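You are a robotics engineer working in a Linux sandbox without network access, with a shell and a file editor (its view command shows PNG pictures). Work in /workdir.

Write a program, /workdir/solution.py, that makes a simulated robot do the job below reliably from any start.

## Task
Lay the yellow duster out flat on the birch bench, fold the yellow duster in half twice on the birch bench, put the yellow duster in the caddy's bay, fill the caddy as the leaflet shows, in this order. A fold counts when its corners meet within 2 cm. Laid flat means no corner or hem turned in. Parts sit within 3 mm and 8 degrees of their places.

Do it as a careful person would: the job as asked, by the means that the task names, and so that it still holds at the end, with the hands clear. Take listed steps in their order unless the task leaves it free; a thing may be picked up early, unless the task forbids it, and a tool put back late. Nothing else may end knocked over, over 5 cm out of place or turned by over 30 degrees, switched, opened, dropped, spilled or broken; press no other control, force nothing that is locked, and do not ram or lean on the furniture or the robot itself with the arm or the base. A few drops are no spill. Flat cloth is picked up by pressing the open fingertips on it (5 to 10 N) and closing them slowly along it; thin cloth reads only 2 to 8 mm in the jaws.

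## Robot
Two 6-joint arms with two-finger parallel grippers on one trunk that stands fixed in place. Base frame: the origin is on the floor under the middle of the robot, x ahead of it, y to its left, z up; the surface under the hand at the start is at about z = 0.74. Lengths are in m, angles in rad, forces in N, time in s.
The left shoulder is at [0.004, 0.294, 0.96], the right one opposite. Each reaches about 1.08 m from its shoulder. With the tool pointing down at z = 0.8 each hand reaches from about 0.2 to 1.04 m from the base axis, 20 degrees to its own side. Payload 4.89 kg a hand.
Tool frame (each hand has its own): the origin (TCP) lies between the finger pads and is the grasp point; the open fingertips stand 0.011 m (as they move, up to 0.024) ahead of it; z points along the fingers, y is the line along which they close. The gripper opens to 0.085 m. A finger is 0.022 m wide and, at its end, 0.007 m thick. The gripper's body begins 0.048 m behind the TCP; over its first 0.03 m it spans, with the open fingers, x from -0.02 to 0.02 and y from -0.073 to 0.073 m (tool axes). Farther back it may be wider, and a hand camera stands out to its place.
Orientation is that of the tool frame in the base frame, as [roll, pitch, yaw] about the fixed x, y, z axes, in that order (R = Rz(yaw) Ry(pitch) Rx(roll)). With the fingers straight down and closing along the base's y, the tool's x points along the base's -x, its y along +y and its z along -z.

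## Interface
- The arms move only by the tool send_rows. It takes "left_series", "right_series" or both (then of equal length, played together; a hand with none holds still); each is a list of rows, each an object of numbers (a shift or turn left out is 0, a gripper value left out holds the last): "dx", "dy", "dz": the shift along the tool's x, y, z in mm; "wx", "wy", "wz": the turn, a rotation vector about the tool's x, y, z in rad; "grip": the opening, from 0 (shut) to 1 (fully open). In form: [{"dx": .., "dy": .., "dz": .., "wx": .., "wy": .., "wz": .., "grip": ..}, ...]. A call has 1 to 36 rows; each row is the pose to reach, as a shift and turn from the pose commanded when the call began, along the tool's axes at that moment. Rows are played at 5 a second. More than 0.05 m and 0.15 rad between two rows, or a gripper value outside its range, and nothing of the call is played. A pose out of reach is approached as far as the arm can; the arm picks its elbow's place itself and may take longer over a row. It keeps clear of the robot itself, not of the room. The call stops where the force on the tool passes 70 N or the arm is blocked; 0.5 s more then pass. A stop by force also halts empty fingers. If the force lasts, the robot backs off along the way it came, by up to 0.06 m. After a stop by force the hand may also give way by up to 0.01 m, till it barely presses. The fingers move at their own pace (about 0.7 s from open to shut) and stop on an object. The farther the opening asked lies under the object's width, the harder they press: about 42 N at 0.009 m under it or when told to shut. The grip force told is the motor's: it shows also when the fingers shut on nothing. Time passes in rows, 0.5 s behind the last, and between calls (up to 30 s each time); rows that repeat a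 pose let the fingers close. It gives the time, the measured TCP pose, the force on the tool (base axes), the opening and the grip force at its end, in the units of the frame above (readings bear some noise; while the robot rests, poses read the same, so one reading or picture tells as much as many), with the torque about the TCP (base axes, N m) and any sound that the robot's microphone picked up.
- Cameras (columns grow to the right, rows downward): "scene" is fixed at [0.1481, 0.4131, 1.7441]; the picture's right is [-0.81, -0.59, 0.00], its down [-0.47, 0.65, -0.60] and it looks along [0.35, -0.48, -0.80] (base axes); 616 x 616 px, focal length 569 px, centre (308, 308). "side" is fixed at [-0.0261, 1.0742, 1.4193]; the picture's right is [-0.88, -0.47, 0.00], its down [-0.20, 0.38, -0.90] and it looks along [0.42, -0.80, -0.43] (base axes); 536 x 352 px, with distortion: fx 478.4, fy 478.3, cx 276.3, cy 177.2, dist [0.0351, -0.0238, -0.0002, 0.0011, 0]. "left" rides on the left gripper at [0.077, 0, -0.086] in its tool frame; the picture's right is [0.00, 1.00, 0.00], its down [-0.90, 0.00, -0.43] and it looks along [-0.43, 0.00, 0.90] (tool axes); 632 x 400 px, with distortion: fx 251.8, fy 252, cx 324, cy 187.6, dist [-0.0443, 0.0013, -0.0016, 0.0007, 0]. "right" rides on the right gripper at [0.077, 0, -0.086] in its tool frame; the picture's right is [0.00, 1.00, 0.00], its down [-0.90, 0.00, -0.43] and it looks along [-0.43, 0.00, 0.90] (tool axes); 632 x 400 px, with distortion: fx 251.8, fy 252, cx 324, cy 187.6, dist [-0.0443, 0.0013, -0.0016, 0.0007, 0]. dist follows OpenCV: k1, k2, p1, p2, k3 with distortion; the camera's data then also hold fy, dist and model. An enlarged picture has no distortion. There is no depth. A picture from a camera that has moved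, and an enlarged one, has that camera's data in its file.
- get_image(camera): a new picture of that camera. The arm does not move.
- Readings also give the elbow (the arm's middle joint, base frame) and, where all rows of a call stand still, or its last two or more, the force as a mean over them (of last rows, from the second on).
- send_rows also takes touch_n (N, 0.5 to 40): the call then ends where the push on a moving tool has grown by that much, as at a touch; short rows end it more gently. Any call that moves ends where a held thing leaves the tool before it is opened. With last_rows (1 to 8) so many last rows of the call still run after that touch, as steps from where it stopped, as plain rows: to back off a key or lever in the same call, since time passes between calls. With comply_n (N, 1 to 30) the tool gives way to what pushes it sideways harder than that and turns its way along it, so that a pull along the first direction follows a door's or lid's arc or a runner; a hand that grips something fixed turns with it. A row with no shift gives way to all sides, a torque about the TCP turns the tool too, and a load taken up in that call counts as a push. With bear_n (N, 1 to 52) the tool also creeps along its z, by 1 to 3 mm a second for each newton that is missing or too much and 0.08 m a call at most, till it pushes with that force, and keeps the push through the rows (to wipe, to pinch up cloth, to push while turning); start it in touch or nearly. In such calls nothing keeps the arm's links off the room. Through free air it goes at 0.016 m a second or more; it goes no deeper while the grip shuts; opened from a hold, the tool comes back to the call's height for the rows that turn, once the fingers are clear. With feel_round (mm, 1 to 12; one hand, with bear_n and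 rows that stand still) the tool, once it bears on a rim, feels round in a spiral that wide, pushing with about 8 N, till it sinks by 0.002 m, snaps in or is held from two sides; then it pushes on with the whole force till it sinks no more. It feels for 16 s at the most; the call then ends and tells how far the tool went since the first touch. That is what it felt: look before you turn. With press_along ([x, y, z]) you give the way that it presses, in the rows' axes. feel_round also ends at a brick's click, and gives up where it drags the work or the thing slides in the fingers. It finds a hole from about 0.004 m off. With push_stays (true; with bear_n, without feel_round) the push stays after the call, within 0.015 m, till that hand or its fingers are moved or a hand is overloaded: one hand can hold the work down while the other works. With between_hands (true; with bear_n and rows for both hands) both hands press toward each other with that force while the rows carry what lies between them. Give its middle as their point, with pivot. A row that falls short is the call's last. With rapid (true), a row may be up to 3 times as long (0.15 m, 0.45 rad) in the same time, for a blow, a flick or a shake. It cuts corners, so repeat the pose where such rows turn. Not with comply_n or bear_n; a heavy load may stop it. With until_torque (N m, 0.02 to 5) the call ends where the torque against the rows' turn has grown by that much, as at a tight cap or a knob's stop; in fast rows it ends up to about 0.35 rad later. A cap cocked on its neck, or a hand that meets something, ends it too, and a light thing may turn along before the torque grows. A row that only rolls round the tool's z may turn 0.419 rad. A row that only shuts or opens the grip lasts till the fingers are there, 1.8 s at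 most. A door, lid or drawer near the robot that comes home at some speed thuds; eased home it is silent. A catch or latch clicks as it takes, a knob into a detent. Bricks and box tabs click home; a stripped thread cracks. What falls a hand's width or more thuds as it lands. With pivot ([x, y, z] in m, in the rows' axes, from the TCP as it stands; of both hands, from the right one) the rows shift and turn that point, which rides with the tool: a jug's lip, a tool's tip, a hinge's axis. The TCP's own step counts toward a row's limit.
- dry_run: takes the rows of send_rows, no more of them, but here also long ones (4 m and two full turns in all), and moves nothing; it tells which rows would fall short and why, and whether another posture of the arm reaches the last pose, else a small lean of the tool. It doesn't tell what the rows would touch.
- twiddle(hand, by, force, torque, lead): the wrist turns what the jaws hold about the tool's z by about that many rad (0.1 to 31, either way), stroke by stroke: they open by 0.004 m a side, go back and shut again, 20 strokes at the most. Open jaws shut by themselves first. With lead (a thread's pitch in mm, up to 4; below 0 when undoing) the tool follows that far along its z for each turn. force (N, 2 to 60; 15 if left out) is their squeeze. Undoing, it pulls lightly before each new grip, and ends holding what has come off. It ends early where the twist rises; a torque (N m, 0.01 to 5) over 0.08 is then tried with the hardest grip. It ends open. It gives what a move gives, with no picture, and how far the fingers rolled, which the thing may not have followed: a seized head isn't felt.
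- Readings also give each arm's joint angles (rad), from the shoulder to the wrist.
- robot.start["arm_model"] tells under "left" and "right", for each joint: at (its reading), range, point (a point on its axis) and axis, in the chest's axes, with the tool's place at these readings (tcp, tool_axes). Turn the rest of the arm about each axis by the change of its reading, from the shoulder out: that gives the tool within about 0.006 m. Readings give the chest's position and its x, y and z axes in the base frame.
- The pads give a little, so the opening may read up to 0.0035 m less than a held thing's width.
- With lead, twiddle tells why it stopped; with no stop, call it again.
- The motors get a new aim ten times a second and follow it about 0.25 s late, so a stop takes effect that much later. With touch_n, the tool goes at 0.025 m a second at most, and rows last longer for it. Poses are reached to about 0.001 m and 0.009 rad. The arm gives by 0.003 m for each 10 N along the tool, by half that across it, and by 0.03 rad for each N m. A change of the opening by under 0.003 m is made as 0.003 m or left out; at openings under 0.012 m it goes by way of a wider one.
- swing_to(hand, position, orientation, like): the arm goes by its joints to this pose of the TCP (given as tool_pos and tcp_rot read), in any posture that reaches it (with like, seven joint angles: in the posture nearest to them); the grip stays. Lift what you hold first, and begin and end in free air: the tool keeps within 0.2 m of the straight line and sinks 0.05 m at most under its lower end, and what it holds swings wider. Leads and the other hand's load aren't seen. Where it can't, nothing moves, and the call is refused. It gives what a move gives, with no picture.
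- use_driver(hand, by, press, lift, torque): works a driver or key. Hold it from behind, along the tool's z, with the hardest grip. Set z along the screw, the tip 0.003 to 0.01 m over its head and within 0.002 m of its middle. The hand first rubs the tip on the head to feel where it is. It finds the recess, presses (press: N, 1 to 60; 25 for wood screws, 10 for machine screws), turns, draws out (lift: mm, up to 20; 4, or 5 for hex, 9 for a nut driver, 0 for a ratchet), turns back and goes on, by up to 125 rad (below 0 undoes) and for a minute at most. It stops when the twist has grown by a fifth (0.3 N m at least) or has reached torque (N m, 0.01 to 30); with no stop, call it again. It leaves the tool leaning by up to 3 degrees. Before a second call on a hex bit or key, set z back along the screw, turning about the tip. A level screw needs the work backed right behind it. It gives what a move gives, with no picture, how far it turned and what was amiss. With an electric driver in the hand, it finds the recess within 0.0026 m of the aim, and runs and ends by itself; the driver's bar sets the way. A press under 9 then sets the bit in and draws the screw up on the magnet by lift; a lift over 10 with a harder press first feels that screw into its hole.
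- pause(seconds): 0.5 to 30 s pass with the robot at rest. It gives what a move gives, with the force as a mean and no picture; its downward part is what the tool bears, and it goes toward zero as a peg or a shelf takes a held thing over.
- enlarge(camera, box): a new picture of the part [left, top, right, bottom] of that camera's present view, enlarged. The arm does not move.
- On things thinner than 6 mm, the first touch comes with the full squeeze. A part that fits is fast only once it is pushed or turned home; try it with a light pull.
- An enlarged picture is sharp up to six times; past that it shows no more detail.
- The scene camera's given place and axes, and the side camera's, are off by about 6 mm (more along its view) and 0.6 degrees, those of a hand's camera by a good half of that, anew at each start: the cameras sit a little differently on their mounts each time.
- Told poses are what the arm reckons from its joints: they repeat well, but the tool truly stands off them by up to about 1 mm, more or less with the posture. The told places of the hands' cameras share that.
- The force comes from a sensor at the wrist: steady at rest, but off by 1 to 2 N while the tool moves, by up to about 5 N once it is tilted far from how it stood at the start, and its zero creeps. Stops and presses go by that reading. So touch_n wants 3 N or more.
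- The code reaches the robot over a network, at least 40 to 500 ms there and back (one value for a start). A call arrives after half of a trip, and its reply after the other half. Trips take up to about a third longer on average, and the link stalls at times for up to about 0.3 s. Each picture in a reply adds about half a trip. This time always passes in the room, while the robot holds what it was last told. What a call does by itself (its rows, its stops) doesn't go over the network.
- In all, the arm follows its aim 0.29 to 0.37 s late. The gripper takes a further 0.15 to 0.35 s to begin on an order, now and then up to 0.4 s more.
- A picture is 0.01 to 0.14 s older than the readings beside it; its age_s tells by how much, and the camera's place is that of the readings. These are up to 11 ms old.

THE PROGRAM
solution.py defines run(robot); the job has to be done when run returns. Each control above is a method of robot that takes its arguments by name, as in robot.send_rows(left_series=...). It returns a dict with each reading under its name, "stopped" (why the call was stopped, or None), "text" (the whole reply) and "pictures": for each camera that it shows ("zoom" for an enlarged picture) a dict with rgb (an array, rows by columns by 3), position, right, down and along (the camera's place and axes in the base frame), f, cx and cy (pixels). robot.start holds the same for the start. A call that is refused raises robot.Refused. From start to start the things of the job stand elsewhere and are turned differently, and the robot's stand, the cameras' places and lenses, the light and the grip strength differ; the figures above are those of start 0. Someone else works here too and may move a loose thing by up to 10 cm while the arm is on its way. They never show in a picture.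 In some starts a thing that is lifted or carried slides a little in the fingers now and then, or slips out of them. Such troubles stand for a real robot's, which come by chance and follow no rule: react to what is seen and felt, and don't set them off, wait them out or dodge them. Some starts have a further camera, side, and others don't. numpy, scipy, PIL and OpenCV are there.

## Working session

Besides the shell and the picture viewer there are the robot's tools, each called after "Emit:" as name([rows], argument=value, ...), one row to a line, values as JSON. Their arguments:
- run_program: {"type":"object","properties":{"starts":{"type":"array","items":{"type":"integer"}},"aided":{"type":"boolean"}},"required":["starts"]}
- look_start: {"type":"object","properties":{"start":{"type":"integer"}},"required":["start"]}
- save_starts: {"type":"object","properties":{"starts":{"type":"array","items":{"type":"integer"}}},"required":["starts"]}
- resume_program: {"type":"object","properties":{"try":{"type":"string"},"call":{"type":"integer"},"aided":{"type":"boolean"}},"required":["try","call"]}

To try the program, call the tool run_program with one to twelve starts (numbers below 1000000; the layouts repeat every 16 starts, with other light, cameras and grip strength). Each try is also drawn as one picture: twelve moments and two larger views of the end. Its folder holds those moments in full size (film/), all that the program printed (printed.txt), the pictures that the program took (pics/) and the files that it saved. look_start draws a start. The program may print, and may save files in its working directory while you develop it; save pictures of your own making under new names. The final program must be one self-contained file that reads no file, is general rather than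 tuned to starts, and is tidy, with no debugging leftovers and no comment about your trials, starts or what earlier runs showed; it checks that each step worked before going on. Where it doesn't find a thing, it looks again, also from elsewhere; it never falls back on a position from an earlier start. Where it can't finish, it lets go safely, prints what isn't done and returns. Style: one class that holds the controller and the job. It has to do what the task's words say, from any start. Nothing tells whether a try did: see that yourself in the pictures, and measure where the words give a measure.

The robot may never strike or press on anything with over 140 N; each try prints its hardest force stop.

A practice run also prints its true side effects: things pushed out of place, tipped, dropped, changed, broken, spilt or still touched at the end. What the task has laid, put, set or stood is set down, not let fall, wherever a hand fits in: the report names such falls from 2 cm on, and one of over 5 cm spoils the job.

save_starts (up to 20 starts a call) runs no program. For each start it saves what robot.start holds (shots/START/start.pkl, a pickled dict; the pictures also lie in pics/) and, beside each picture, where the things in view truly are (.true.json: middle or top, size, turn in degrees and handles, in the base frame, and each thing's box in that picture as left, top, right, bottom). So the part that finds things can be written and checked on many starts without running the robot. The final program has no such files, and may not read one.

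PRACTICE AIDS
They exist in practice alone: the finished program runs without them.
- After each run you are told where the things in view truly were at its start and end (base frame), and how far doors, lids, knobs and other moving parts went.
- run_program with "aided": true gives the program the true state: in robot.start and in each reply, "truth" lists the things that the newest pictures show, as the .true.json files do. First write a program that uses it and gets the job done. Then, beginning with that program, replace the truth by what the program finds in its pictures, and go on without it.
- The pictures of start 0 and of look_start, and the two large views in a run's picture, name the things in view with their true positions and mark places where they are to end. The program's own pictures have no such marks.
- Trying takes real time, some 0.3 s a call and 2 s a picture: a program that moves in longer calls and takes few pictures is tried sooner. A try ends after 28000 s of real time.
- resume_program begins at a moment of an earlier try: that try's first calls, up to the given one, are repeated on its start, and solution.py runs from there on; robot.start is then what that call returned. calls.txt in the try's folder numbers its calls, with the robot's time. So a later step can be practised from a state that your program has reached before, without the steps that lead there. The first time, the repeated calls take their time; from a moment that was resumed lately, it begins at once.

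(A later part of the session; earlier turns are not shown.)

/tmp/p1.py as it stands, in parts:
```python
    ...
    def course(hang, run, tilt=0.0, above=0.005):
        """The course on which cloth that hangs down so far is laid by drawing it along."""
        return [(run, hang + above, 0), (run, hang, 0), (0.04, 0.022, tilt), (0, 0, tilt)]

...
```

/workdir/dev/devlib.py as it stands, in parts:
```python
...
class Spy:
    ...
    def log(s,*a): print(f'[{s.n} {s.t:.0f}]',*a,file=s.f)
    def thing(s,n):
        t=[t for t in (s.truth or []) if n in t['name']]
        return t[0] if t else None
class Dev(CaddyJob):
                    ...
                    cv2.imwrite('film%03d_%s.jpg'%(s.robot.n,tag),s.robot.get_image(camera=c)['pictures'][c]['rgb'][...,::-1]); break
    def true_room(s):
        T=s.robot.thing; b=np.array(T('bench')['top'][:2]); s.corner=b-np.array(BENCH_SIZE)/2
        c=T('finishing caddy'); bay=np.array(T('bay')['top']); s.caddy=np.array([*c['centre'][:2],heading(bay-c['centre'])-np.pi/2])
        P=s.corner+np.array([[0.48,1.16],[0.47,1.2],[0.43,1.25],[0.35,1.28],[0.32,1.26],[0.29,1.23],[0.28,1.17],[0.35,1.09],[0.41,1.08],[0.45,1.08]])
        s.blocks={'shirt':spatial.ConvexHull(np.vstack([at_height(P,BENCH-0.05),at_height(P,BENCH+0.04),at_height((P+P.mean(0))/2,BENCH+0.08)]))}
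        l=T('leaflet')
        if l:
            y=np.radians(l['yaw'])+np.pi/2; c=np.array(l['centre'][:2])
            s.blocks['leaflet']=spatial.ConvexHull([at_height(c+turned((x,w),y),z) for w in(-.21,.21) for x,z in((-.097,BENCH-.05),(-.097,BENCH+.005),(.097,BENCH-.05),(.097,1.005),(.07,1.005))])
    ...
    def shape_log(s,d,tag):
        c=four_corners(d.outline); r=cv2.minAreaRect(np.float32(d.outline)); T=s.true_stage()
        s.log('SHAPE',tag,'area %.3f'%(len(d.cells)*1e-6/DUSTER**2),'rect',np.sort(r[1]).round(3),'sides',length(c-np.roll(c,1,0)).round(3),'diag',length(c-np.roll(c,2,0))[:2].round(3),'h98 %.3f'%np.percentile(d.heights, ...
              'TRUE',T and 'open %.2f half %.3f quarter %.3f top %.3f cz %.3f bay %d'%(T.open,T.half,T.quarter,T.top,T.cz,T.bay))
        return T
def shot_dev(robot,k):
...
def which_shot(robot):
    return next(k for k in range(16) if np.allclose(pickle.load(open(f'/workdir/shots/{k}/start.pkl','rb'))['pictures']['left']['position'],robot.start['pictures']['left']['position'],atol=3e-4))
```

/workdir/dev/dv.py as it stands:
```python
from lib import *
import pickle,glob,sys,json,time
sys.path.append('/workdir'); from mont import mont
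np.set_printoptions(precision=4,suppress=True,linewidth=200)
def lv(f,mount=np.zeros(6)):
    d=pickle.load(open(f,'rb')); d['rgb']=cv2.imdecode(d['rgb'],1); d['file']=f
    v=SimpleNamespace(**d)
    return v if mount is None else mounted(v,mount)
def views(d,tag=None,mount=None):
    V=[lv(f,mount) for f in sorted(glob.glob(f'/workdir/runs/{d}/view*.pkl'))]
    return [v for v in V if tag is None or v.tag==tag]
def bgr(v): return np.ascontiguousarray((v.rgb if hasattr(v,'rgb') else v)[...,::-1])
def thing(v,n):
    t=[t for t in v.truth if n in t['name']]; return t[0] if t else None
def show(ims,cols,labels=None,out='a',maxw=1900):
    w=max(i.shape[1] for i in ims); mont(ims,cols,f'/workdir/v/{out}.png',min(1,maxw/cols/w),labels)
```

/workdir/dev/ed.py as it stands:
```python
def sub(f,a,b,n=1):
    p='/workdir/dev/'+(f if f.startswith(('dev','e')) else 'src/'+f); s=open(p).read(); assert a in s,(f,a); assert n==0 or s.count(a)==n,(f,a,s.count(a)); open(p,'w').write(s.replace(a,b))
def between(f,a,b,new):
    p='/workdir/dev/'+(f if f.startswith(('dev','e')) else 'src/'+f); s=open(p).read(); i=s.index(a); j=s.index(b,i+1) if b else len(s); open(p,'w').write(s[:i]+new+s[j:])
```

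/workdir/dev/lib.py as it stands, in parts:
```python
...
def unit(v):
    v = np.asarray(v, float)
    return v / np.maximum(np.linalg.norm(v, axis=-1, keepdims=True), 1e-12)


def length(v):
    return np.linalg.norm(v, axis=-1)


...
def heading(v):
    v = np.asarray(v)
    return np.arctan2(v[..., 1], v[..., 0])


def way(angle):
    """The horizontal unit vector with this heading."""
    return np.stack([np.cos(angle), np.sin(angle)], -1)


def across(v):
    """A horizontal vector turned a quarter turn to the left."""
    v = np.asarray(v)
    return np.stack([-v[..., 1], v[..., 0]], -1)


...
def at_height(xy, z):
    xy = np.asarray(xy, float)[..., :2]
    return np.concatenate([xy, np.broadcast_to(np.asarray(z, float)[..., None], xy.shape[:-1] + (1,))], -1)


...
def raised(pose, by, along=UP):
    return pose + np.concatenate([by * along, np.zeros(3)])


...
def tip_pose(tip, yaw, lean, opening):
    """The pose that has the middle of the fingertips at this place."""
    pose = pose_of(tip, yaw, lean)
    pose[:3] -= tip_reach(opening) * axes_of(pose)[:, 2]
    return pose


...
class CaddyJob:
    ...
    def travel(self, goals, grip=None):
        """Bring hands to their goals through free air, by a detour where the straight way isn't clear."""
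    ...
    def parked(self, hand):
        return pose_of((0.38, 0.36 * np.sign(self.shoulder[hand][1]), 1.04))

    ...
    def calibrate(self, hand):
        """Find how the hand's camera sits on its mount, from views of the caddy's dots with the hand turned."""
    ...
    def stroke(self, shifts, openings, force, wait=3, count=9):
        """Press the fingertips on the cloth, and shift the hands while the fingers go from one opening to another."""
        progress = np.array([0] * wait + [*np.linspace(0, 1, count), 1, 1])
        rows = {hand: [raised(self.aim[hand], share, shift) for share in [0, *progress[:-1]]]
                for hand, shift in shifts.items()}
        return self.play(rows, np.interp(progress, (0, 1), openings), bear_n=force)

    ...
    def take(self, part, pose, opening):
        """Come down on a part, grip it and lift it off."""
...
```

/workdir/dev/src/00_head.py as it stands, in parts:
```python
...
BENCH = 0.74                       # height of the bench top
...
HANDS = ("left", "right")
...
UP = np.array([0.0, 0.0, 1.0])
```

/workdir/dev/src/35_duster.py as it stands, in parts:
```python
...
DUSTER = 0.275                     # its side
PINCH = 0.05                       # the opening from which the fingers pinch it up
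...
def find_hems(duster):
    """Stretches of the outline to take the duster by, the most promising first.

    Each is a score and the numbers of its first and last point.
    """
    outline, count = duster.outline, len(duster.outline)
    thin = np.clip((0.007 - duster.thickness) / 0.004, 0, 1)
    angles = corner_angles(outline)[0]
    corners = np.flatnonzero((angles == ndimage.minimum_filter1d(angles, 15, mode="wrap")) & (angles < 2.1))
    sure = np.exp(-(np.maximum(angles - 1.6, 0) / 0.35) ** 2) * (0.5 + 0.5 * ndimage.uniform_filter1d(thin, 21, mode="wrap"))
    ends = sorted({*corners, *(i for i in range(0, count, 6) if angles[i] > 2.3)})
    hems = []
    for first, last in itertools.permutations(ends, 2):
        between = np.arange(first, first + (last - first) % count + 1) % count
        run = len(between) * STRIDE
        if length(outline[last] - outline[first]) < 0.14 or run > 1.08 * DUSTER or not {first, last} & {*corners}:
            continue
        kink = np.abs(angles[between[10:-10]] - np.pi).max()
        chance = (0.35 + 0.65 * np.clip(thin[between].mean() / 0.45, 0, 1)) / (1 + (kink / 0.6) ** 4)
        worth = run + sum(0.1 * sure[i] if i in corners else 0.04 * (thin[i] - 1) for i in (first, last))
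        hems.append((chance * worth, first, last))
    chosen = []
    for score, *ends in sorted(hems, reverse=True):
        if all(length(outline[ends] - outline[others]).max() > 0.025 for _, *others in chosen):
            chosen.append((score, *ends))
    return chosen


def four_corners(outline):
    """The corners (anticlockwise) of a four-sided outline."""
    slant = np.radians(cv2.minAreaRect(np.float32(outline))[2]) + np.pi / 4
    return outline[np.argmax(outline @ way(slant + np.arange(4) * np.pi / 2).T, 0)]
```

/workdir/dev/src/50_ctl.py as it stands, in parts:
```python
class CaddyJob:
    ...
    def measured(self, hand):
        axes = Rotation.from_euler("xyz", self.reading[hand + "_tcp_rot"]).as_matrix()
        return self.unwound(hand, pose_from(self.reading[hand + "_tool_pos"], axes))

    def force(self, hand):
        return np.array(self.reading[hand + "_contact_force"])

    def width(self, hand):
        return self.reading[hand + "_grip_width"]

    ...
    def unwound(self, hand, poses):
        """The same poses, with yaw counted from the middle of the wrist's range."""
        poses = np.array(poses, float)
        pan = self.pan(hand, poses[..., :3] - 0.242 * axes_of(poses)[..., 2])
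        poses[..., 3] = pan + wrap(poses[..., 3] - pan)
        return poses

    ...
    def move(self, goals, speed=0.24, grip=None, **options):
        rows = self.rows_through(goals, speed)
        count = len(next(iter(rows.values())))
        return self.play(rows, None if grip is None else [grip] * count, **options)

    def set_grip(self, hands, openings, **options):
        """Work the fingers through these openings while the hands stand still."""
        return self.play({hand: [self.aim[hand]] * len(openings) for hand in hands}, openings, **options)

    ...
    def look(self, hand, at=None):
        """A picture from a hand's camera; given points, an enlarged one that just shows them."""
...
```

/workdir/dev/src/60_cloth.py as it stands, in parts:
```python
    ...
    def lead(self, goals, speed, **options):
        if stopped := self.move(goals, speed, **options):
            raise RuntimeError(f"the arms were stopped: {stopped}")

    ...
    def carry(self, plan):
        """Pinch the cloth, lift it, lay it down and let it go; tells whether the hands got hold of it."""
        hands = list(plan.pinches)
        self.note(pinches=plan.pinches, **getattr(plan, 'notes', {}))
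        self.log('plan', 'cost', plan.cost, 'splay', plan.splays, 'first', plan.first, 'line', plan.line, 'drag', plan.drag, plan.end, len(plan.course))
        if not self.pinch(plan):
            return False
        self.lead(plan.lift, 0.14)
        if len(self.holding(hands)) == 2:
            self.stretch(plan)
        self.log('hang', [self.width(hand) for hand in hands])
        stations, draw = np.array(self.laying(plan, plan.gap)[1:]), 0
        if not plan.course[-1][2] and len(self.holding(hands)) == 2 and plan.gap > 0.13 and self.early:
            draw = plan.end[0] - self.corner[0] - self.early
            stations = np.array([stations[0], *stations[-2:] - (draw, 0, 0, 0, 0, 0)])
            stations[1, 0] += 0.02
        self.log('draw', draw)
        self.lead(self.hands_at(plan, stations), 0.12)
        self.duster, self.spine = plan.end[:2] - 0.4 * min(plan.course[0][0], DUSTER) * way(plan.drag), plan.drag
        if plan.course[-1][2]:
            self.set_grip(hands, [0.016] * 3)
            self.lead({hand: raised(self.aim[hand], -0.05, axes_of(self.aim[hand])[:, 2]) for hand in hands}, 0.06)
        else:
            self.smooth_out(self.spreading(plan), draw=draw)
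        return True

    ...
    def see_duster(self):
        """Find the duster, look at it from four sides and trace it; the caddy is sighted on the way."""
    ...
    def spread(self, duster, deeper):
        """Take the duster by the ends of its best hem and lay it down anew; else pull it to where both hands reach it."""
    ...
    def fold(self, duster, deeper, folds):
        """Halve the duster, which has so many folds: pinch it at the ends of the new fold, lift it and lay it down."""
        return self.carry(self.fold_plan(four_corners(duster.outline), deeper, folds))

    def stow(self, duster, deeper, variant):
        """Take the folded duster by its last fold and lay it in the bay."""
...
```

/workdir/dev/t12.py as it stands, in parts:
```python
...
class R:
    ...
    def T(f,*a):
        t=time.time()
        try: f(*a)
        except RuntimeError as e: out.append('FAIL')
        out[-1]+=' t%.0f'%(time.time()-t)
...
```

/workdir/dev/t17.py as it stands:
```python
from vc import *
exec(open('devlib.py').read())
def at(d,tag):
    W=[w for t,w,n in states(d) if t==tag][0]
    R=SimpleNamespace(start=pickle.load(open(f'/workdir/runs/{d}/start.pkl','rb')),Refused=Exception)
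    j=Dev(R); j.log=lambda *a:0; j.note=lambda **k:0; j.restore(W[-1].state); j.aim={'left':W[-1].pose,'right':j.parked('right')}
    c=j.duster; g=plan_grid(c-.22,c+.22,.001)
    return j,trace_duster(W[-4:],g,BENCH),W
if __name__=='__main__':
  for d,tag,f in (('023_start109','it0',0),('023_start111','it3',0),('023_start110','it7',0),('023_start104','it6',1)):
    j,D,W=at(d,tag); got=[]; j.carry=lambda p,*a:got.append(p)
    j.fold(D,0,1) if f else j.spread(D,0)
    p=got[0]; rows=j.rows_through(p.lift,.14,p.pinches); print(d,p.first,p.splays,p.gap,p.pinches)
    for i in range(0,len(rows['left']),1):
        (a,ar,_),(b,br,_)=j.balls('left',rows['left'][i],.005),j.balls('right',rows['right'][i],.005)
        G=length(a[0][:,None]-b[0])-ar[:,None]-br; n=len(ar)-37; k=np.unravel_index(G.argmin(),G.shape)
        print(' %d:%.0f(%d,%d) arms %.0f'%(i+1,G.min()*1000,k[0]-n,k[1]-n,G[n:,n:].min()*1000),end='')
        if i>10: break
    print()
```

View /workdir/v/a.png

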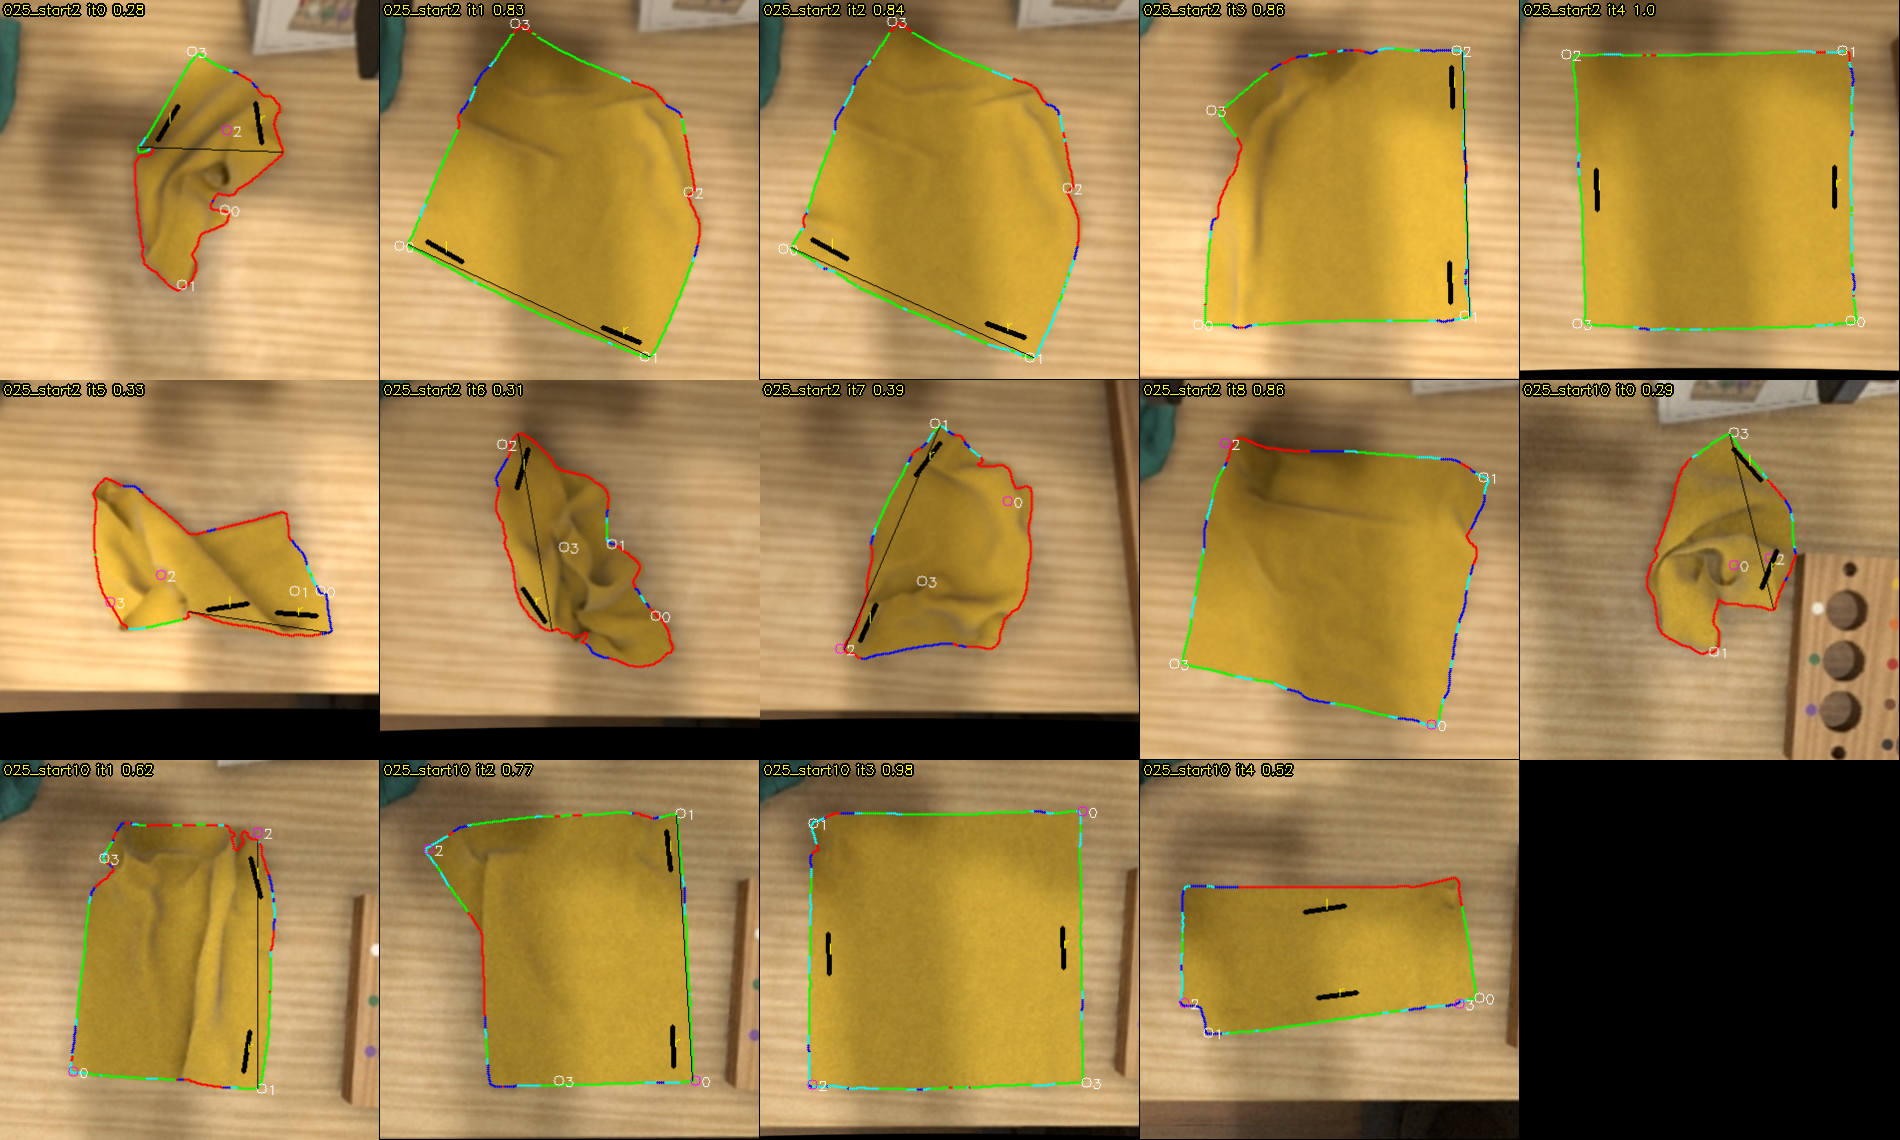

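```bash
cd /workdir/dev; grep -n "SHAPE" /workdir/runs/025_start2/log.txt | cut -c1-200; cat e13.py | head -40; cat src/20_cam.py; cat build.sh
```

```text
2:[12 17] SHAPE it0 stage 0 area 0.269 rect [0.128 0.214] sides [0.208 0.051 0.21  0.098] diag [0.202 0.237] h98 0.043 TRUE open 0.28 half 0.089 quarter 0.234 top 0.783 cz 0.764 bay 0
8:[34 84] SHAPE it1 stage 0 area 0.823 rect [0.253 0.28 ] sides [0.247 0.267 0.242 0.184] diag [0.302 0.356] h98 0.036 TRUE open 0.83 half 0.251 quarter 0.358 top 0.767 cz 0.741 bay 0
13:[53 132] SHAPE it2 stage 0 area 0.834 rect [0.257 0.283] sides [0.249 0.267 0.244 0.186] diag [0.3   0.361] h98 0.033 TRUE open 0.84 half 0.253 quarter 0.364 top 0.768 cz 0.741 bay 0
19:[75 186] SHAPE it3 stage 0 area 0.863 rect [0.266 0.277] sides [0.249 0.215 0.265 0.264] diag [0.324 0.374] h98 0.028 TRUE open 0.86 half 0.266 quarter 0.378 top 0.773 cz 0.741 bay 0
25:[97 247] SHAPE it4 stage 0 area 0.993 rect [0.278 0.281] sides [0.275 0.266 0.271 0.27 ] diag [0.387 0.378] h98 0.005 TRUE open 1.00 half 0.271 quarter 0.391 top 0.748 cz 0.741 bay 0
31:[119 302] SHAPE it5 stage 1 area 0.322 rect [0.15  0.243] sides [0.143 0.21  0.128 0.185] diag [0.198 0.273] h98 0.042 TRUE open 0.33 half 0.058 quarter 0.212 top 0.781 cz 0.751 bay 0
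37:[141 364] SHAPE it6 stage 0 area 0.298 rect [0.124 0.266] sides [0.016 0.231 0.075 0.263] diag [0.264 0.234] h98 0.051 TRUE open 0.31 half 0.120 quarter 0.231 top 0.795 cz 0.741 bay 0
43:[163 427] SHAPE it7 stage 0 area 0.388 rect [0.162 0.246] sides [0.242 0.148 0.165 0.11 ] diag [0.247 0.228] h98 0.046 TRUE open 0.39 half 0.109 quarter 0.246 top 0.778 cz 0.766 bay 0
49:[185 484] SHAPE it8 stage 0 area 0.872 rect [0.266 0.272] sides [0.231 0.263 0.253 0.255] diag [0.357 0.351] h98 0.019 TRUE open 0.86 half 0.253 quarter 0.362 top 0.762 cz 0.746 bay 0
def snap(j,tag,hands=HANDS):
    for h in hands:
        cv2.imwrite('snap%03d_%s_%s.jpg'%(j.robot.n,tag,h[0]),j.robot.get_image(camera=h)['pictures'][h]['rgb'][...,::-1])
def state(j): return ' '.join('%s z%.1f F%.1f w%.1f'%(h[0],(j.measured(h)[2]+tip_reach(j.width(h))*axes_of(j.measured(h))[2,2]-BENCH)*1000,j.force(h)[2],j.width(h)*1000) for h in HANDS)
def close(j,v,w):
    H=HANDS; out=[]
    if v=='cur': j.stroke(dict.fromkeys(H,0*UP),(w,0),7); return out
    F={'b12':12,'b4':4,'p12':12,'b20':20}.get(v,7)
    G=[*np.linspace(w,0,9)[1:],0]
    if v=='steps':
        for a,b in zip(np.linspace(w,0,5),np.linspace(w,0,5)[1:]):
            j.set_grip(H,[a]*(8 if a==w else 4)+[(a+b)/2,b],bear_n=F); out.append(state(j))
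    elif v in('p7','p12','fast'):
        j.set_grip(H,[w]*8,bear_n=F); out.append(state(j))
        G=[w,w]+([0,0,0] if v=='fast' else G)
        j.play({h:[raised(j.aim[h],(tip_reach(g)-tip_reach(w))-F*0.0003*j.give) for g in G] for h in H},G)
    elif v=='twist':
        G=[w]*8+G; j.play({h:[j.aim[h]+np.array([0,0,0,.4*(1-g/w),0,0]) for g in G] for h in H},G,bear_n=F)
    else: j.set_grip(H,[w]*8+G,bear_n=F)
    return out
def run(robot):
    j=Dev(robot,'023_start104',83); j.give=1
    def C(): return np.array(j.robot.thing('duster')['own_corners'])
    try:
        V=['cur','b7','b12','b4','steps','p7','fast','w70','twist','lean']
        for rep,f in enumerate((.5,.3,.7)):
            for n,v in enumerate(V):
                if n%5==0:
                    j.face('left',at_height(j.duster,BENCH),.46); j.look('left'); j.cl(); c=C()[:,:2]
                    far=(c[0]-c[1]); L=c[1]+f*far; R=c[2]+f*far; u=unit(R-L)
                w=.07 if v=='w70' else .05; ln=.3 if v=='lean' else 0; d=np.array([n%5*.006-.012,0])
                P={'left':tip_pose(at_height(L+d+.014*u,BENCH+.005),heading(u),ln*u,w),'right':tip_pose(at_height(R+d-.014*u,BENCH+.005),heading(-u),-ln*u,w)}
                P={h:j.unwound(h,p) for h,p in P.items()}
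                if n%5==0: j.travel({h:raised(p,.03) for h,p in P.items()},w)
                else: j.move({h:raised(p,.015) for h,p in P.items()},grip=w)
                j.move(P,.08); out=close(j,v,w); s=state(j); low=dict(j.aim)
                j.move({h:raised(j.aim[h],.035) for h in HANDS},.1); j.log(v,'|'.join(out),'=>',s,' lifted',j.width('left'),j.width('right'))
                if rep==0: snap(j,v)
                j.move({h:raised(low[h],.002) for h in HANDS},.1); j.stroke(dict.fromkeys(HANDS,0*UP),(0,w+.012),5); j.move({h:raised(j.aim[h],.02) for h in HANDS},.1)
    except Exception as e:


# ---------------------------------------------------------------- pictures

def project(view, points):
    """Pixel places (column, row) of points in a view."""
    local = (np.asarray(points, float) - view.eye) @ view.axes.T
    depth = np.maximum(local[..., 2], 1e-3)
    x, y = np.clip(local[..., 0] / depth, -2, 2), np.clip(local[..., 1] / depth, -2, 2)
    k1, k2, p1, p2, k3 = view.dist
    r2 = x * x + y * y
    gain = 1 + r2 * (k1 + r2 * (k2 + r2 * k3))
    u = x * gain + 2 * p1 * x * y + p2 * (r2 + 2 * x * x)
    v = y * gain + p1 * (r2 + 2 * y * y) + 2 * p2 * x * y
    return np.stack([u * view.focal[0], v * view.focal[1]], -1) + view.centre


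def sample(image, pixels):
    """An image's values at pixel places, zero outside of it."""
    flat = np.asarray(pixels, np.float32).reshape(-1, 2)
    count = len(flat)
    grid = np.resize(flat, (count // 1024 + 1, 1024, 2))
    values = cv2.remap(image, grid, None, cv2.INTER_LINEAR).reshape((-1,) + image.shape[2:])
    return values[:count].reshape(np.shape(pixels)[:-1] + image.shape[2:])


def plan_grid(low, high, step):
    """The places (x, y) of the cells of a map of the bench; rows run along x."""
    return np.stack(np.meshgrid(np.arange(low[0], high[0], step), np.arange(low[1], high[1], step), indexing="ij"), -1)


def tones(rgb):
    """Log brightness, redness (red over green) and yellowness (green over blue) of colours."""
    logs = np.log(np.asarray(rgb, np.float32) + 4)
    return np.stack([logs.mean(-1), logs[..., 0] - logs[..., 1], logs[..., 1] - logs[..., 2]], -1)


def height_map(views, grid, heights):
    """For each cell of a map, the height at which the grain of the surface agrees best between views, and how well."""
    greys = [np.log(view.rgb.astype(np.float32).sum(-1) + 12) for view in views]
    scores = []
    for height in heights:
        grains = []
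        for view, grey in zip(views, greys):
            grain = sample(grey, project(view, at_height(grid, height)))
            grain = cv2.GaussianBlur(grain, (0, 0), 0.6) - cv2.GaussianBlur(grain, (0, 0), 2.0)
            grains.append(grain / np.sqrt(cv2.GaussianBlur(grain * grain, (0, 0), 2.2) + 1e-7))
        products = np.sum(grains, 0) ** 2 - np.sum(np.square(grains), 0)
        scores.append(cv2.GaussianBlur(products / (len(views) * (len(views) - 1)), (0, 0), 3.0))
    weights = np.exp(25 * (scores - np.max(scores, 0))) * (np.abs(heights[:, None, None] - heights[np.argmax(scores, 0)]) < 0.003)
    return np.tensordot(heights, weights, 1) / weights.sum(0), np.max(scores, 0)


def mounted(view, mount):
    """The view with its camera shifted and turned by the mount's error, in the camera's axes."""
    axes = Rotation.from_rotvec(mount[3:]).as_matrix() @ view.told_axes
    return SimpleNamespace(**{**vars(view), "eye": view.told_eye + mount[:3] @ view.told_axes, "axes": axes})


def view_from(picture):
    left, _, right = np.linalg.svd(np.array([picture["right"], picture["down"], picture["along"]], float))
    return SimpleNamespace(rgb=np.ascontiguousarray(picture["rgb"]), told_eye=np.array(picture["position"], float),
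                           told_axes=left @ right, focal=(picture["f"], picture.get("fy", picture["f"])),
                           centre=np.array([picture["cx"], picture["cy"]]) - 0.5,
                           dist=np.array(picture.get("dist", np.zeros(5)), float))
#!/bin/bash
# usage: build.sh [experiment.py]
cd /workdir/dev
if [ -n "$1" ]; then cat $(ls src/[0-8]*.py) devlib.py "$@" > ../solution.py; else cat src/*.py > ../solution.py; fi
cat $(ls src/[0-8]*.py) > lib.py
python3 -m py_compile ../solution.py && echo built $(wc -l < ../solution.py) lines $(date +%T)
```

```bash
cd /workdir/dev; cat > e15.py <<'EOF'
def snap(j,tag,hands=HANDS):
    for h in hands:
        cv2.imwrite('snap%03d_%s_%s.jpg'%(j.robot.n,tag,h[0]),j.robot.get_image(camera=h)['pictures'][h]['rgb'][...,::-1])
def run(robot):
    j=Dev(robot,'025_start2',97)
    def C(): return np.array(j.robot.thing('duster')['own_corners'])[:,:2]
    def tq(h): return np.array(j.reading[h+'_wrist_torque'])
    try:
        j.look('left')
        V=[(0,5.5,.05),(.02,5.5,.05),(-.02,5.5,.05),(0,10,.05),(.02,10,.05),(-.02,10,.05),(0,5.5,.03),(0,10,.03),(0,10,.07),(0,5.5,.05),(.01,5.5,.05),(-.01,5.5,.05),(0,16,.04),(0,10,.02)]
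        for n,(roll,F,w) in enumerate(V):
            c=C(); L=(c[2]+c[3])/2; R=(c[0]+c[1])/2; u=unit(R-L); X=across(u)
            P={'left':tip_pose(at_height(L+.017*u,BENCH+.005),heading(u),roll*X,w),'right':tip_pose(at_height(R-.017*u,BENCH+.005),heading(-u),roll*X,w)}
            P={h:j.unwound(h,p) for h,p in P.items()}
            if n==0: j.travel({h:raised(p,.03) for h,p in P.items()},w)
            else: j.move({h:raised(p,.012) for h,p in P.items()},grip=w)
            j.move({h:[p,p+1e-5] for h,p in P.items()},.08); j.set_grip(HANDS,[w]*2); t0={h:(tq(h),j.force(h)) for h in HANDS}
            if n in(0,1): snap(j,'open')
            j.set_grip(HANDS,[w]*9,bear_n=F); t1={h:(tq(h),j.force(h)) for h in HANDS}
            s=' '.join('%s T%.3f Tx%.3f F%.1f lean%.3f'%(h[0],(t1[h][0]-t0[h][0])[:2]@u,(t1[h][0]-t0[h][0])[:2]@X,(t1[h][1]-t0[h][1])[2],j.measured(h)[4:]@X) for h in HANDS)
            j.stroke(dict.fromkeys(HANDS,0*UP),(w,0),F,2); low=dict(j.aim); w0=[j.width(h)*1000 for h in HANDS]
            j.move({h:raised(j.aim[h],.006) for h in HANDS},.05)
            if n in(0,1): snap(j,'shut')
            else: j.look('left')
            d=(C()-c)@X*1000
            j.log((roll,F,w),s,'w',np.round(w0,1),'L',d[[2,3]].round(0),'R',d[[1,0]].round(0),'asym L %.1f R %.1f'%((d[2]+d[3])/2,(d[0]+d[1])/2))
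            j.move({h:raised(low[h],.001) for h in HANDS},.1); j.stroke(dict.fromkeys(HANDS,0*UP),(0,w+.006),5); j.move({h:raised(j.aim[h],.015) for h in HANDS},.1)
            j.look('left'); j.log('    back',((C()-c)@X*1000).round(0),j.robot.thing('duster')['lies_open'])
    except Exception as e:
        import traceback; j.log('ERR',traceback.format_exc())
EOF
./build.sh e15.py
```

```text
built 1804 lines 20:52:52
```

Emit:
resume_program(try="025_start2", call=97, aided=true)

```text
start 2: the program ran to its end; ended at 595 s after 162 calls; force stops 0; side effects: none; picture: runs/026_start2/film.png
truly, at the start (base frame, m): yellow duster middle [0.564, 0.318, 0.753], its own corners [[0.543, 0.282, 0.741], [0.468, 0.325, 0.741], [0.623, 0.28, 0.764], [0.702, 0.315, 0.741]], 28% lying open; birch bench top [0.685, 0.07, 0.74], turned 90.0 degrees; caddy's bay top [0.538, 0.026, 0.747], turned -83.0 degrees; finishing caddy middle [0.471, 0.018, 0.754], turned -83.0 degrees; pine stain bottle middle [0.307, -0.283, 0.752], turned 90.0 degrees; cherry stain bottle middle [0.645, -0.187, 0.752], turned 89.0 degrees; mahogany stain bottle middle [0.5, -0.176, 0.783], turned -108.0 degrees; walnut stain bottle middle [0.643, -0.344, 0.752], turned 88.0 degrees; ebony stain bottle middle [0.427, -0.267, 0.783], turned 143.0 degrees; clear wax jar middle [0.353, -0.224, 0.772], turned -81.0 degrees; dark wax jar middle [0.485, -0.339, 0.772], turned -111.0 degrees; gilt cream jar middle [0.513, -0.24, 0.772], turned -21.0 degrees; stubby wax brush middle [0.58, -0.238, 0.81], turned -90.0 degrees; stubby wax brush middle [0.58, -0.302, 0.81], turned -90.0 degrees; caddy leaflet middle [0.812, 0.061, 0.873], turned -85.0 degrees; stain board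 middle [0.475, -0.27, 0.756], turned -90.0 degrees
truly, at the end (base frame, m): yellow duster middle [0.46, 0.316, 0.744], its own corners [[0.359, 0.171, 0.741], [0.579, 0.191, 0.741], [0.564, 0.46, 0.741], [0.34, 0.443, 0.741]], 81% lying open; birch bench top [0.685, 0.07, 0.74], turned 90.0 degrees; caddy's bay top [0.538, 0.026, 0.747], turned -83.0 degrees; finishing caddy middle [0.471, 0.018, 0.754], turned -83.0 degrees; pine stain bottle middle [0.307, -0.283, 0.752], turned 90.0 degrees; cherry stain bottle middle [0.645, -0.187, 0.752], turned 89.0 degrees; mahogany stain bottle middle [0.5, -0.176, 0.783], turned -108.0 degrees; walnut stain bottle middle [0.643, -0.344, 0.752], turned 88.0 degrees; dark wax jar middle [0.485, -0.339, 0.772], turned -111.0 degrees; gilt cream jar middle [0.513, -0.24, 0.772], turned -21.0 degrees; stubby wax brush middle [0.58, -0.238, 0.81], turned -90.0 degrees; stubby wax brush middle [0.58, -0.302, 0.81], turned -90.0 degrees; teal t-shirt middle [0.654, 0.595, 0.774], its own corners (two of the hem, then the upper outer ends) [[0.723, 0.595, 0.742], [0.666, 0.595, 0.741], [0.625, 0.689, 0.741], [0.713, 0.513, 0.745]], the middle of its top edge [0.563, 0.6, 0.741], 21% lying open; sign board middle [0.545, 0.03, 0.493], turned -90.0 degrees; caddy leaflet middle [0.812, 0.061, 0.873], turned -85.0 degrees
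```

```bash
cd /workdir/dev; cat /workdir/runs/026_start2/log.txt; python - <<'EOF'
from dv import *
F=sorted(glob.glob('/workdir/runs/026_start2/snap*'))[:4]
show([cv2.imread(f) for f in F],2,[f.split('/')[-1] for f in F])
EOF
```

```text
[11 264] (0, 5.5, 0.05) l T-0.049 Tx0.081 F4.7 lean0.002 r T-0.020 Tx-0.030 F4.5 lean0.000 w [10.4  2. ] L [-22.  18.] R [-31.  23.] asym L -2.0 R -4.0
[15 276]     back [ 12. -15. -10.   1.] 0.91
[25 289] (0.02, 5.5, 0.05) l T-0.047 Tx0.131 F5.4 lean0.013 r T-0.222 Tx-0.075 F4.5 lean0.014 w [2. 2.] L [-21.  11.] R [-13.  15.] asym L -4.9 R 1.0
[29 298]     back [ -0.  -3. -14.  -7.] 0.89
[36 311] (-0.02, 5.5, 0.05) l T0.039 Tx-0.012 F4.8 lean-0.019 r T0.200 Tx-0.002 F4.7 lean-0.009 w [2. 2.] L [-20.   8.] R [-15.  14.] asym L -5.7 R -0.6
[40 319]     back [ 6. -2.  2.  0.] 0.89
[47 334] (0, 10, 0.05) l T-0.092 Tx-0.034 F7.6 lean0.002 r T-0.026 Tx-0.099 F9.3 lean-0.002 w [2.  9.2] L [-21.  22.] R [-10.   2.] asym L 0.5 R -3.7
[51 342]     back [-6. -4. -1. -7.] 0.91
[58 357] (0.02, 10, 0.05) l T-0.241 Tx-0.006 F10.5 lean0.009 r T-0.294 Tx-0.063 F8.5 lean0.013 w [2. 2.] L [-22.  30.] R [-11.   8.] asym L 4.4 R -1.4
[62 364]     back [ -9.  -1. -17.  12.] 0.86
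[69 377] (-0.02, 10, 0.05) l T-0.329 Tx0.036 F10.4 lean-0.025 r T0.183 Tx0.051 F8.0 lean-0.011 w [2.  8.8] L [-23.  -4.] R [-14.  17.] asym L -13.5 R 1.2
[73 383]     back [ 5. -1. -1. -8.] 0.86
[80 400] (0, 5.5, 0.03) l T0.048 Tx-0.034 F1.1 lean-0.000 r T-0.005 Tx-0.070 F5.6 lean-0.000 w [2. 2.] L [-10.   5.] R [-7. 14.] asym L -2.3 R 3.3
[84 411]     back [4. 1. 4. 0.] 0.87
[91 432] (0, 10, 0.03) l T0.017 Tx-0.041 F11.6 lean0.000 r T-0.062 Tx-0.025 F9.3 lean0.001 w [2.3 2. ] L [-14.   0.] R [-4.  7.] asym L -7.1 R 1.4
[95 443]     back [6. 1. 0. 0.] 0.87
[100 453]    ! send_rows ['stopped in row 5 (left hand): the held thing left the tool; the commanded pose is now the measured one']
[103 462] (0, 10, 0.07) l T0.026 Tx0.068 F9.8 lean0.002 r T-0.022 Tx-0.139 F11.2 lean0.002 w [2.3 2.3] L [-27.  29.] R [-22.  24.] asym L 1.1 R 1.2
[107 470]     back [ 7.  1. -8.  8.] 0.78
[114 482] (0, 5.5, 0.05) l T-0.033 Tx-0.027 F5.6 lean0.001 r T-0.065 Tx-0.044 F5.6 lean0.002 w [ 2.  10.1] L [-23.  24.] R [-18.  13.] asym L 0.3 R -2.5
[118 494]     back [-2.  0.  1. -0.] 0.78
[125 511] (0.01, 5.5, 0.05) l T-0.092 Tx-0.011 F5.2 lean0.002 r T-0.084 Tx-0.032 F4.1 lean0.004 w [2.3 9.2] L [-22.  24.] R [-18.  15.] asym L 1.0 R -1.5
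[129 520]     back [-4. -2. -6.  0.] 0.78
[136 532] (-0.01, 5.5, 0.05) l T0.165 Tx-0.056 F5.7 lean-0.007 r T0.089 Tx-0.119 F4.6 lean-0.011 w [8.8 2. ] L [-16.  18.] R [-22.  19.] asym L 0.6 R -1.7
[140 539]     back [-4. -5.  2. 10.] 0.76
[147 559] (0, 16, 0.04) l T-0.164 Tx0.109 F15.7 lean-0.000 r T-0.156 Tx-0.101 F14.9 lean-0.002 w [2. 2.] L [-11.  17.] R [-19.  12.] asym L 3.0 R -3.4
[151 565]     back [ 5. -4.  7.  1.] 0.76
[158 584] (0, 10, 0.02) l T-0.262 Tx-0.049 F31.6 lean0.004 r T-0.062 Tx-0.047 F8.3 lean0.000 w [ 2.3 10.1] L [-19.   2.] R [-1. -3.] asym L -8.2 R -2.0
[162 595]     back [ -4.  -1.  -6. -10.] 0.81
```

View /workdir/v/a.png

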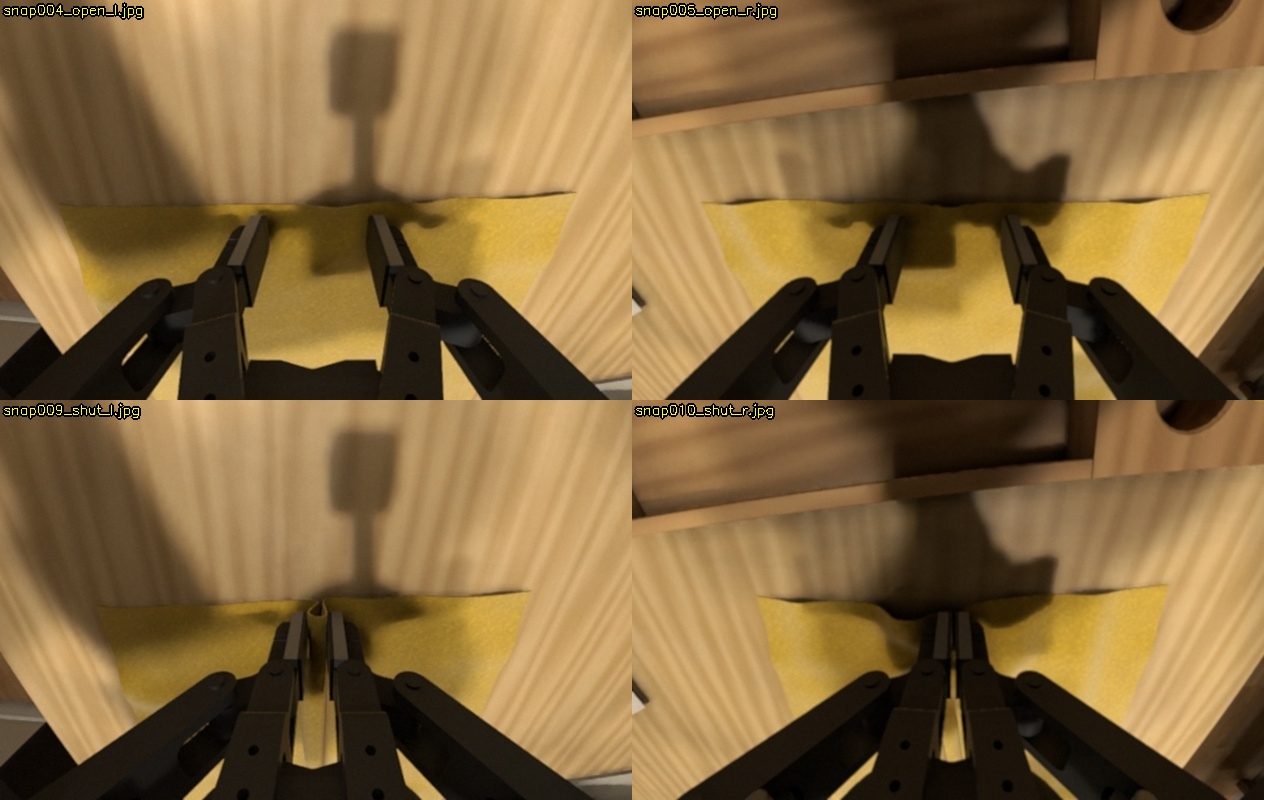

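```bash
cd /workdir/dev; python - <<'EOF'
from ed import *
between('src/35_duster.py','def four_corners(outline):','\0','''''') if 0 else None
s=open('src/35_duster.py').read()
i=s.index('def four_corners(outline):')
s=s[:i]+'''def four_corners(outline):
    """Where the sides of a four-sided outline meet, anticlockwise."""
    slant = np.radians(cv2.minAreaRect(np.float32(outline))[2]) + np.pi / 4
    tips = np.argmax(outline @ way(slant + np.arange(4) * np.pi / 2).T, 0)
    sides = []
    for first, last in zip(tips, np.roll(tips, -1)):
        count = max((last - first) % len(outline), 4)
        points = outline.take(np.arange(first + count // 8, first + count - count // 8), 0, mode="wrap")
        along, place = cv2.fitLine(np.float32(points * 1000), cv2.DIST_L1, 0, 0.01, 0.001).reshape(2, 2)
        sides.append([*across(along), -across(along) @ place / 1000])
    meetings = np.cross(np.roll(sides, 1, 0), sides)
    return meetings[:, :2] / (meetings[:, 2:] + 1e-9)
'''
s=s.replace("worth = run + sum(0.1 * sure[i] if i in corners else 0.04 * (thin[i] - 1) for i in (first, last))",
"worth = run + sum(weight * (sure[i] if i in corners else 0.4 * (thin[i] - 1)) for i, weight in ((first, 0.16), (last, 0.08)))")
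s=s.replace("""        if length(outline[last] - outline[first]) < 0.14 or run > 1.08 * DUSTER or not {first, last} & {*corners}:
""","""        span = outline[last] - outline[first]
        if length(span) < 0.14 or not -0.55 < heading(span) < 2.75 or run > 1.08 * DUSTER or not {first, last} & {*corners}:
""")
open('src/35_duster.py','w').write(s)
sub('src/60_cloth.py',"""        self.lead(plan.lift, 0.14)
""","""        self.peek('pinch')
        self.lead(plan.lift, 0.14)
""")
sub('src/60_cloth.py',"""        self.log('hang', [self.width(hand) for hand in hands])
""","""        self.log('hang', [self.width(hand) for hand in hands])
        self.peek('hang')
""")
sub('src/60_cloth.py',"""        if plan.course[-1][2]:
""","""        self.peek('laid')
        if plan.course[-1][2]:
""")
sub('devlib.py',"""    def true_room(s):""","""    def peek(s,name):
        if not getattr(s,'peeking',False): return
        tag=s.tag; s.tag='p'+name+tag
        for h in HANDS if name!='laid' else ('left',): s.look(h)
        s.tag=tag; c=np.array(s.robot.thing('duster')['own_corners'])
        s.log('PEEK',name,' '.join('%s %s'%(h[0],(length(c-s.tips(h))*1000).round(0)) for h in HANDS),'z',((c[:,2]-BENCH)*1000).round(0))
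    def true_room(s):""")
EOF
cat > e14.py <<'EOF'
def run(robot):
    global PINCH
    k=which_shot(robot); j=shot_dev(robot,k); j.variant,stow,early,PINCH=dict(l.split(':') for l in open('/workdir/dev/queue.txt').read().split())[str(k)].split(',')
    j.early=float(early)/1000; PINCH=float(PINCH)/1000
    pickle.dump(dict(robot.start),open('start.pkl','wb'))
    try:
        j.log('VARIANT',j.variant,stow,early,PINCH); j.move({h:j.parked(h) for h in HANDS})
        done=0; fails=0
        for it in range(30):
            j.tag='it%d'%it; j.filming=it in(1,2)
            d=j.see_duster(); T=j.shape_log(d,'%s stage %d'%(j.tag,done))
            ok=[True,T.open>=0.95,T.half<0.04 and T.open>0.44,T.quarter<0.05 and T.open>0.2,T.bay]
            done=next(n for n in (done+1,done,0) if ok[n])
            if done==4 or j.robot.t>(520 if not done else 600): break
            deeper=0.006*(fails%3); j.peeking=done>0
            got=j.stow(d,deeper,stow) if done==3 else j.fold(d,deeper,done-1) if done else j.spread(d,deeper)
            fails=0 if got else fails+1
    except Exception as e:
        import traceback; j.log('ERR',traceback.format_exc())
EOF
echo "0:-,A,25,50 1:o,B,80,50 2:-,C,25,40 3:o,A,80,40 4:-,B,25,50 5:o,A,80,50 7:-,C,0,40 8:-,B,25,40 10:o,C,80,40 13:o,A,25,50 14:-,B,80,50 15:-,A,0,40" > queue.txt
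./build.sh e14.py; python t12.py 2 13; python - <<'EOF'
from t17 import *
for d,tag in (('025_start2','it4'),('025_start10','it3'),('025_start15','it7'),('025_start10','it4'),('025_start10','it0')):
    j,D,W=at(d,tag); c=np.array(thing(W[0],'duster')['own_corners'])[:,:2]; f=four_corners(D.outline)
    print(d,tag,[((p-c[np.argmin(length(c-p))])*1000).round(0).tolist() for p in f], [(round(s,2),D.outline[[a,b]].round(2).tolist()) for s,a,b in find_hems(D)[:2]])
EOF
```

```text
built 1802 lines 21:18:59
2 [ 0.28  -0.585] lane [0.16 0.92] | n2 c0.6 e0.29 s[0, 0.6] t2 | n2 c-0.1 e0.29 s[0, 0] t1 | FAIL t6 | n2 c-0.1 e0.17 s[0, 0] t0 | n2 c0.6 e0.17 s[0, 0.25] t0
13 [ 0.33  -0.635] lane [0.16 1.  ] | n2 c1.2 e0.26 s[0, 0.45] t3 | n2 c0.3 e0.26 s[0, 0.25] t2 | FAIL t5 | n2 c-0.1 e0.17 s[0, 0.25] t0 | n1 c0.5 e0.17 s[0, 0] t2
025_start2 it4 [[-3.0, -8.0], [-6.0, -9.0], [-6.0, -1.0], [-1.0, -9.0]] [(np.float64(0.47), [[0.34, 0.16], [0.61, 0.17]]), (np.float64(0.46), [[0.61, 0.17], [0.61, 0.44]])]
025_start10 it3 [[9.0, 1.0], [-6.0, 4.0], [-2.0, 4.0], [-1.0, 3.0]] [(np.float64(0.49), [[0.32, 0.19], [0.59, 0.19]]), (np.float64(0.4), [[0.32, 0.19], [0.56, 0.19]])]
025_start15 it7 [[7.0, 3.0], [4.0, 8.0], [7.0, 6.0], [13.0, 6.0]] [(np.float64(0.44), [[0.43, 0.22], [0.67, 0.17]]), (np.float64(0.36), [[0.43, 0.22], [0.64, 0.18]])]
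025_start10 it4 [[116.0, 2.0], [-9.0, 26.0], [-2.0, 2.0], [111.0, 21.0]] [(np.float64(0.19), [[0.5, 0.2], [0.49, 0.47]]), (np.float64(0.12), [[0.5, 0.2], [0.49, 0.45]])]
025_start10 it0 [[30.0, 80.0], [7.0, 32.0], [12.0, -57.0], [26.0, 31.0]] [(np.float64(0.24), [[0.48, 0.16], [0.65, 0.21]]), (np.float64(0.16), [[0.48, 0.16], [0.63, 0.19]])]Traceback (most recent call last):
  File "<stdin>", line 25, in <module>
  File "/workdir/dev/ed.py", line 2, in sub
    p='/workdir/dev/'+(f if f.startswith(('dev','e')) else 'src/'+f); s=open(p).read(); assert a in s,(f,a); assert n==0 or s.count(a)==n,(f,a,s.count(a)); open(p,'w').write(s.replace(a,b))
                                                                        ~~~~^^^
FileNotFoundError: [Errno 2] No such file or directory: '/workdir/dev/src/src/60_cloth.py'
```

```bash
cd /workdir/dev; python - <<'EOF'
from ed import *
sub('60_cloth.py',"""        self.lead(plan.lift, 0.14)
""","""        self.peek('pinch')
        self.lead(plan.lift, 0.14)
""")
sub('60_cloth.py',"""        self.log('hang', [self.width(hand) for hand in hands])
""","""        self.log('hang', [self.width(hand) for hand in hands])
        self.peek('hang')
""")
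sub('60_cloth.py',"""        if plan.course[-1][2]:
""","""        self.peek('laid')
        if plan.course[-1][2]:
""")
sub('devlib.py',"""    def true_room(s):""","""    def peek(s,name):
        if not getattr(s,'peeking',False): return
        tag=s.tag; s.tag='p'+name+tag
        for h in HANDS if name!='laid' else ('left',): s.look(h)
        s.tag=tag; t=s.robot.thing('duster')
        if not t: return
        c=np.array(t['own_corners'])
        s.log('PEEK',name,' '.join('%s %s'%(h[0],(length(c-s.tips(h))*1000).round(0)) for h in HANDS),'z',((c[:,2]-BENCH)*1000).round(0))
    def true_room(s):""")
sub('e14.py',"        done=0; fails=0\n","        done=0; fails=0; j.calibrate('left')\n")
sub('e14.py',"(520 if not done else 600)","(540 if not done else 620)")
EOF
./build.sh e14.py; grep -n "wood" src/30_caddy.py src/25_paint.py | head
```

```text
built 1813 lines 21:19:57
src/30_caddy.py:13:# The coloured dot before each socket, and how its tones differ from the wood's.
src/25_paint.py:6:PAINTS = {"wood": ((0.0, 0.0, 0.0), 0.035, 0.2),
src/25_paint.py:45:    others = sum(paint_table(other) * (1 if other in ("wood", "board") else 0.2) for other in PAINTS if other != paint)
src/25_paint.py:52:    cells = tone_cells(tones(sample(view.rgb, pixels)) - view.wood)
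src/25_paint.py:67:def wood_tone(views):
```

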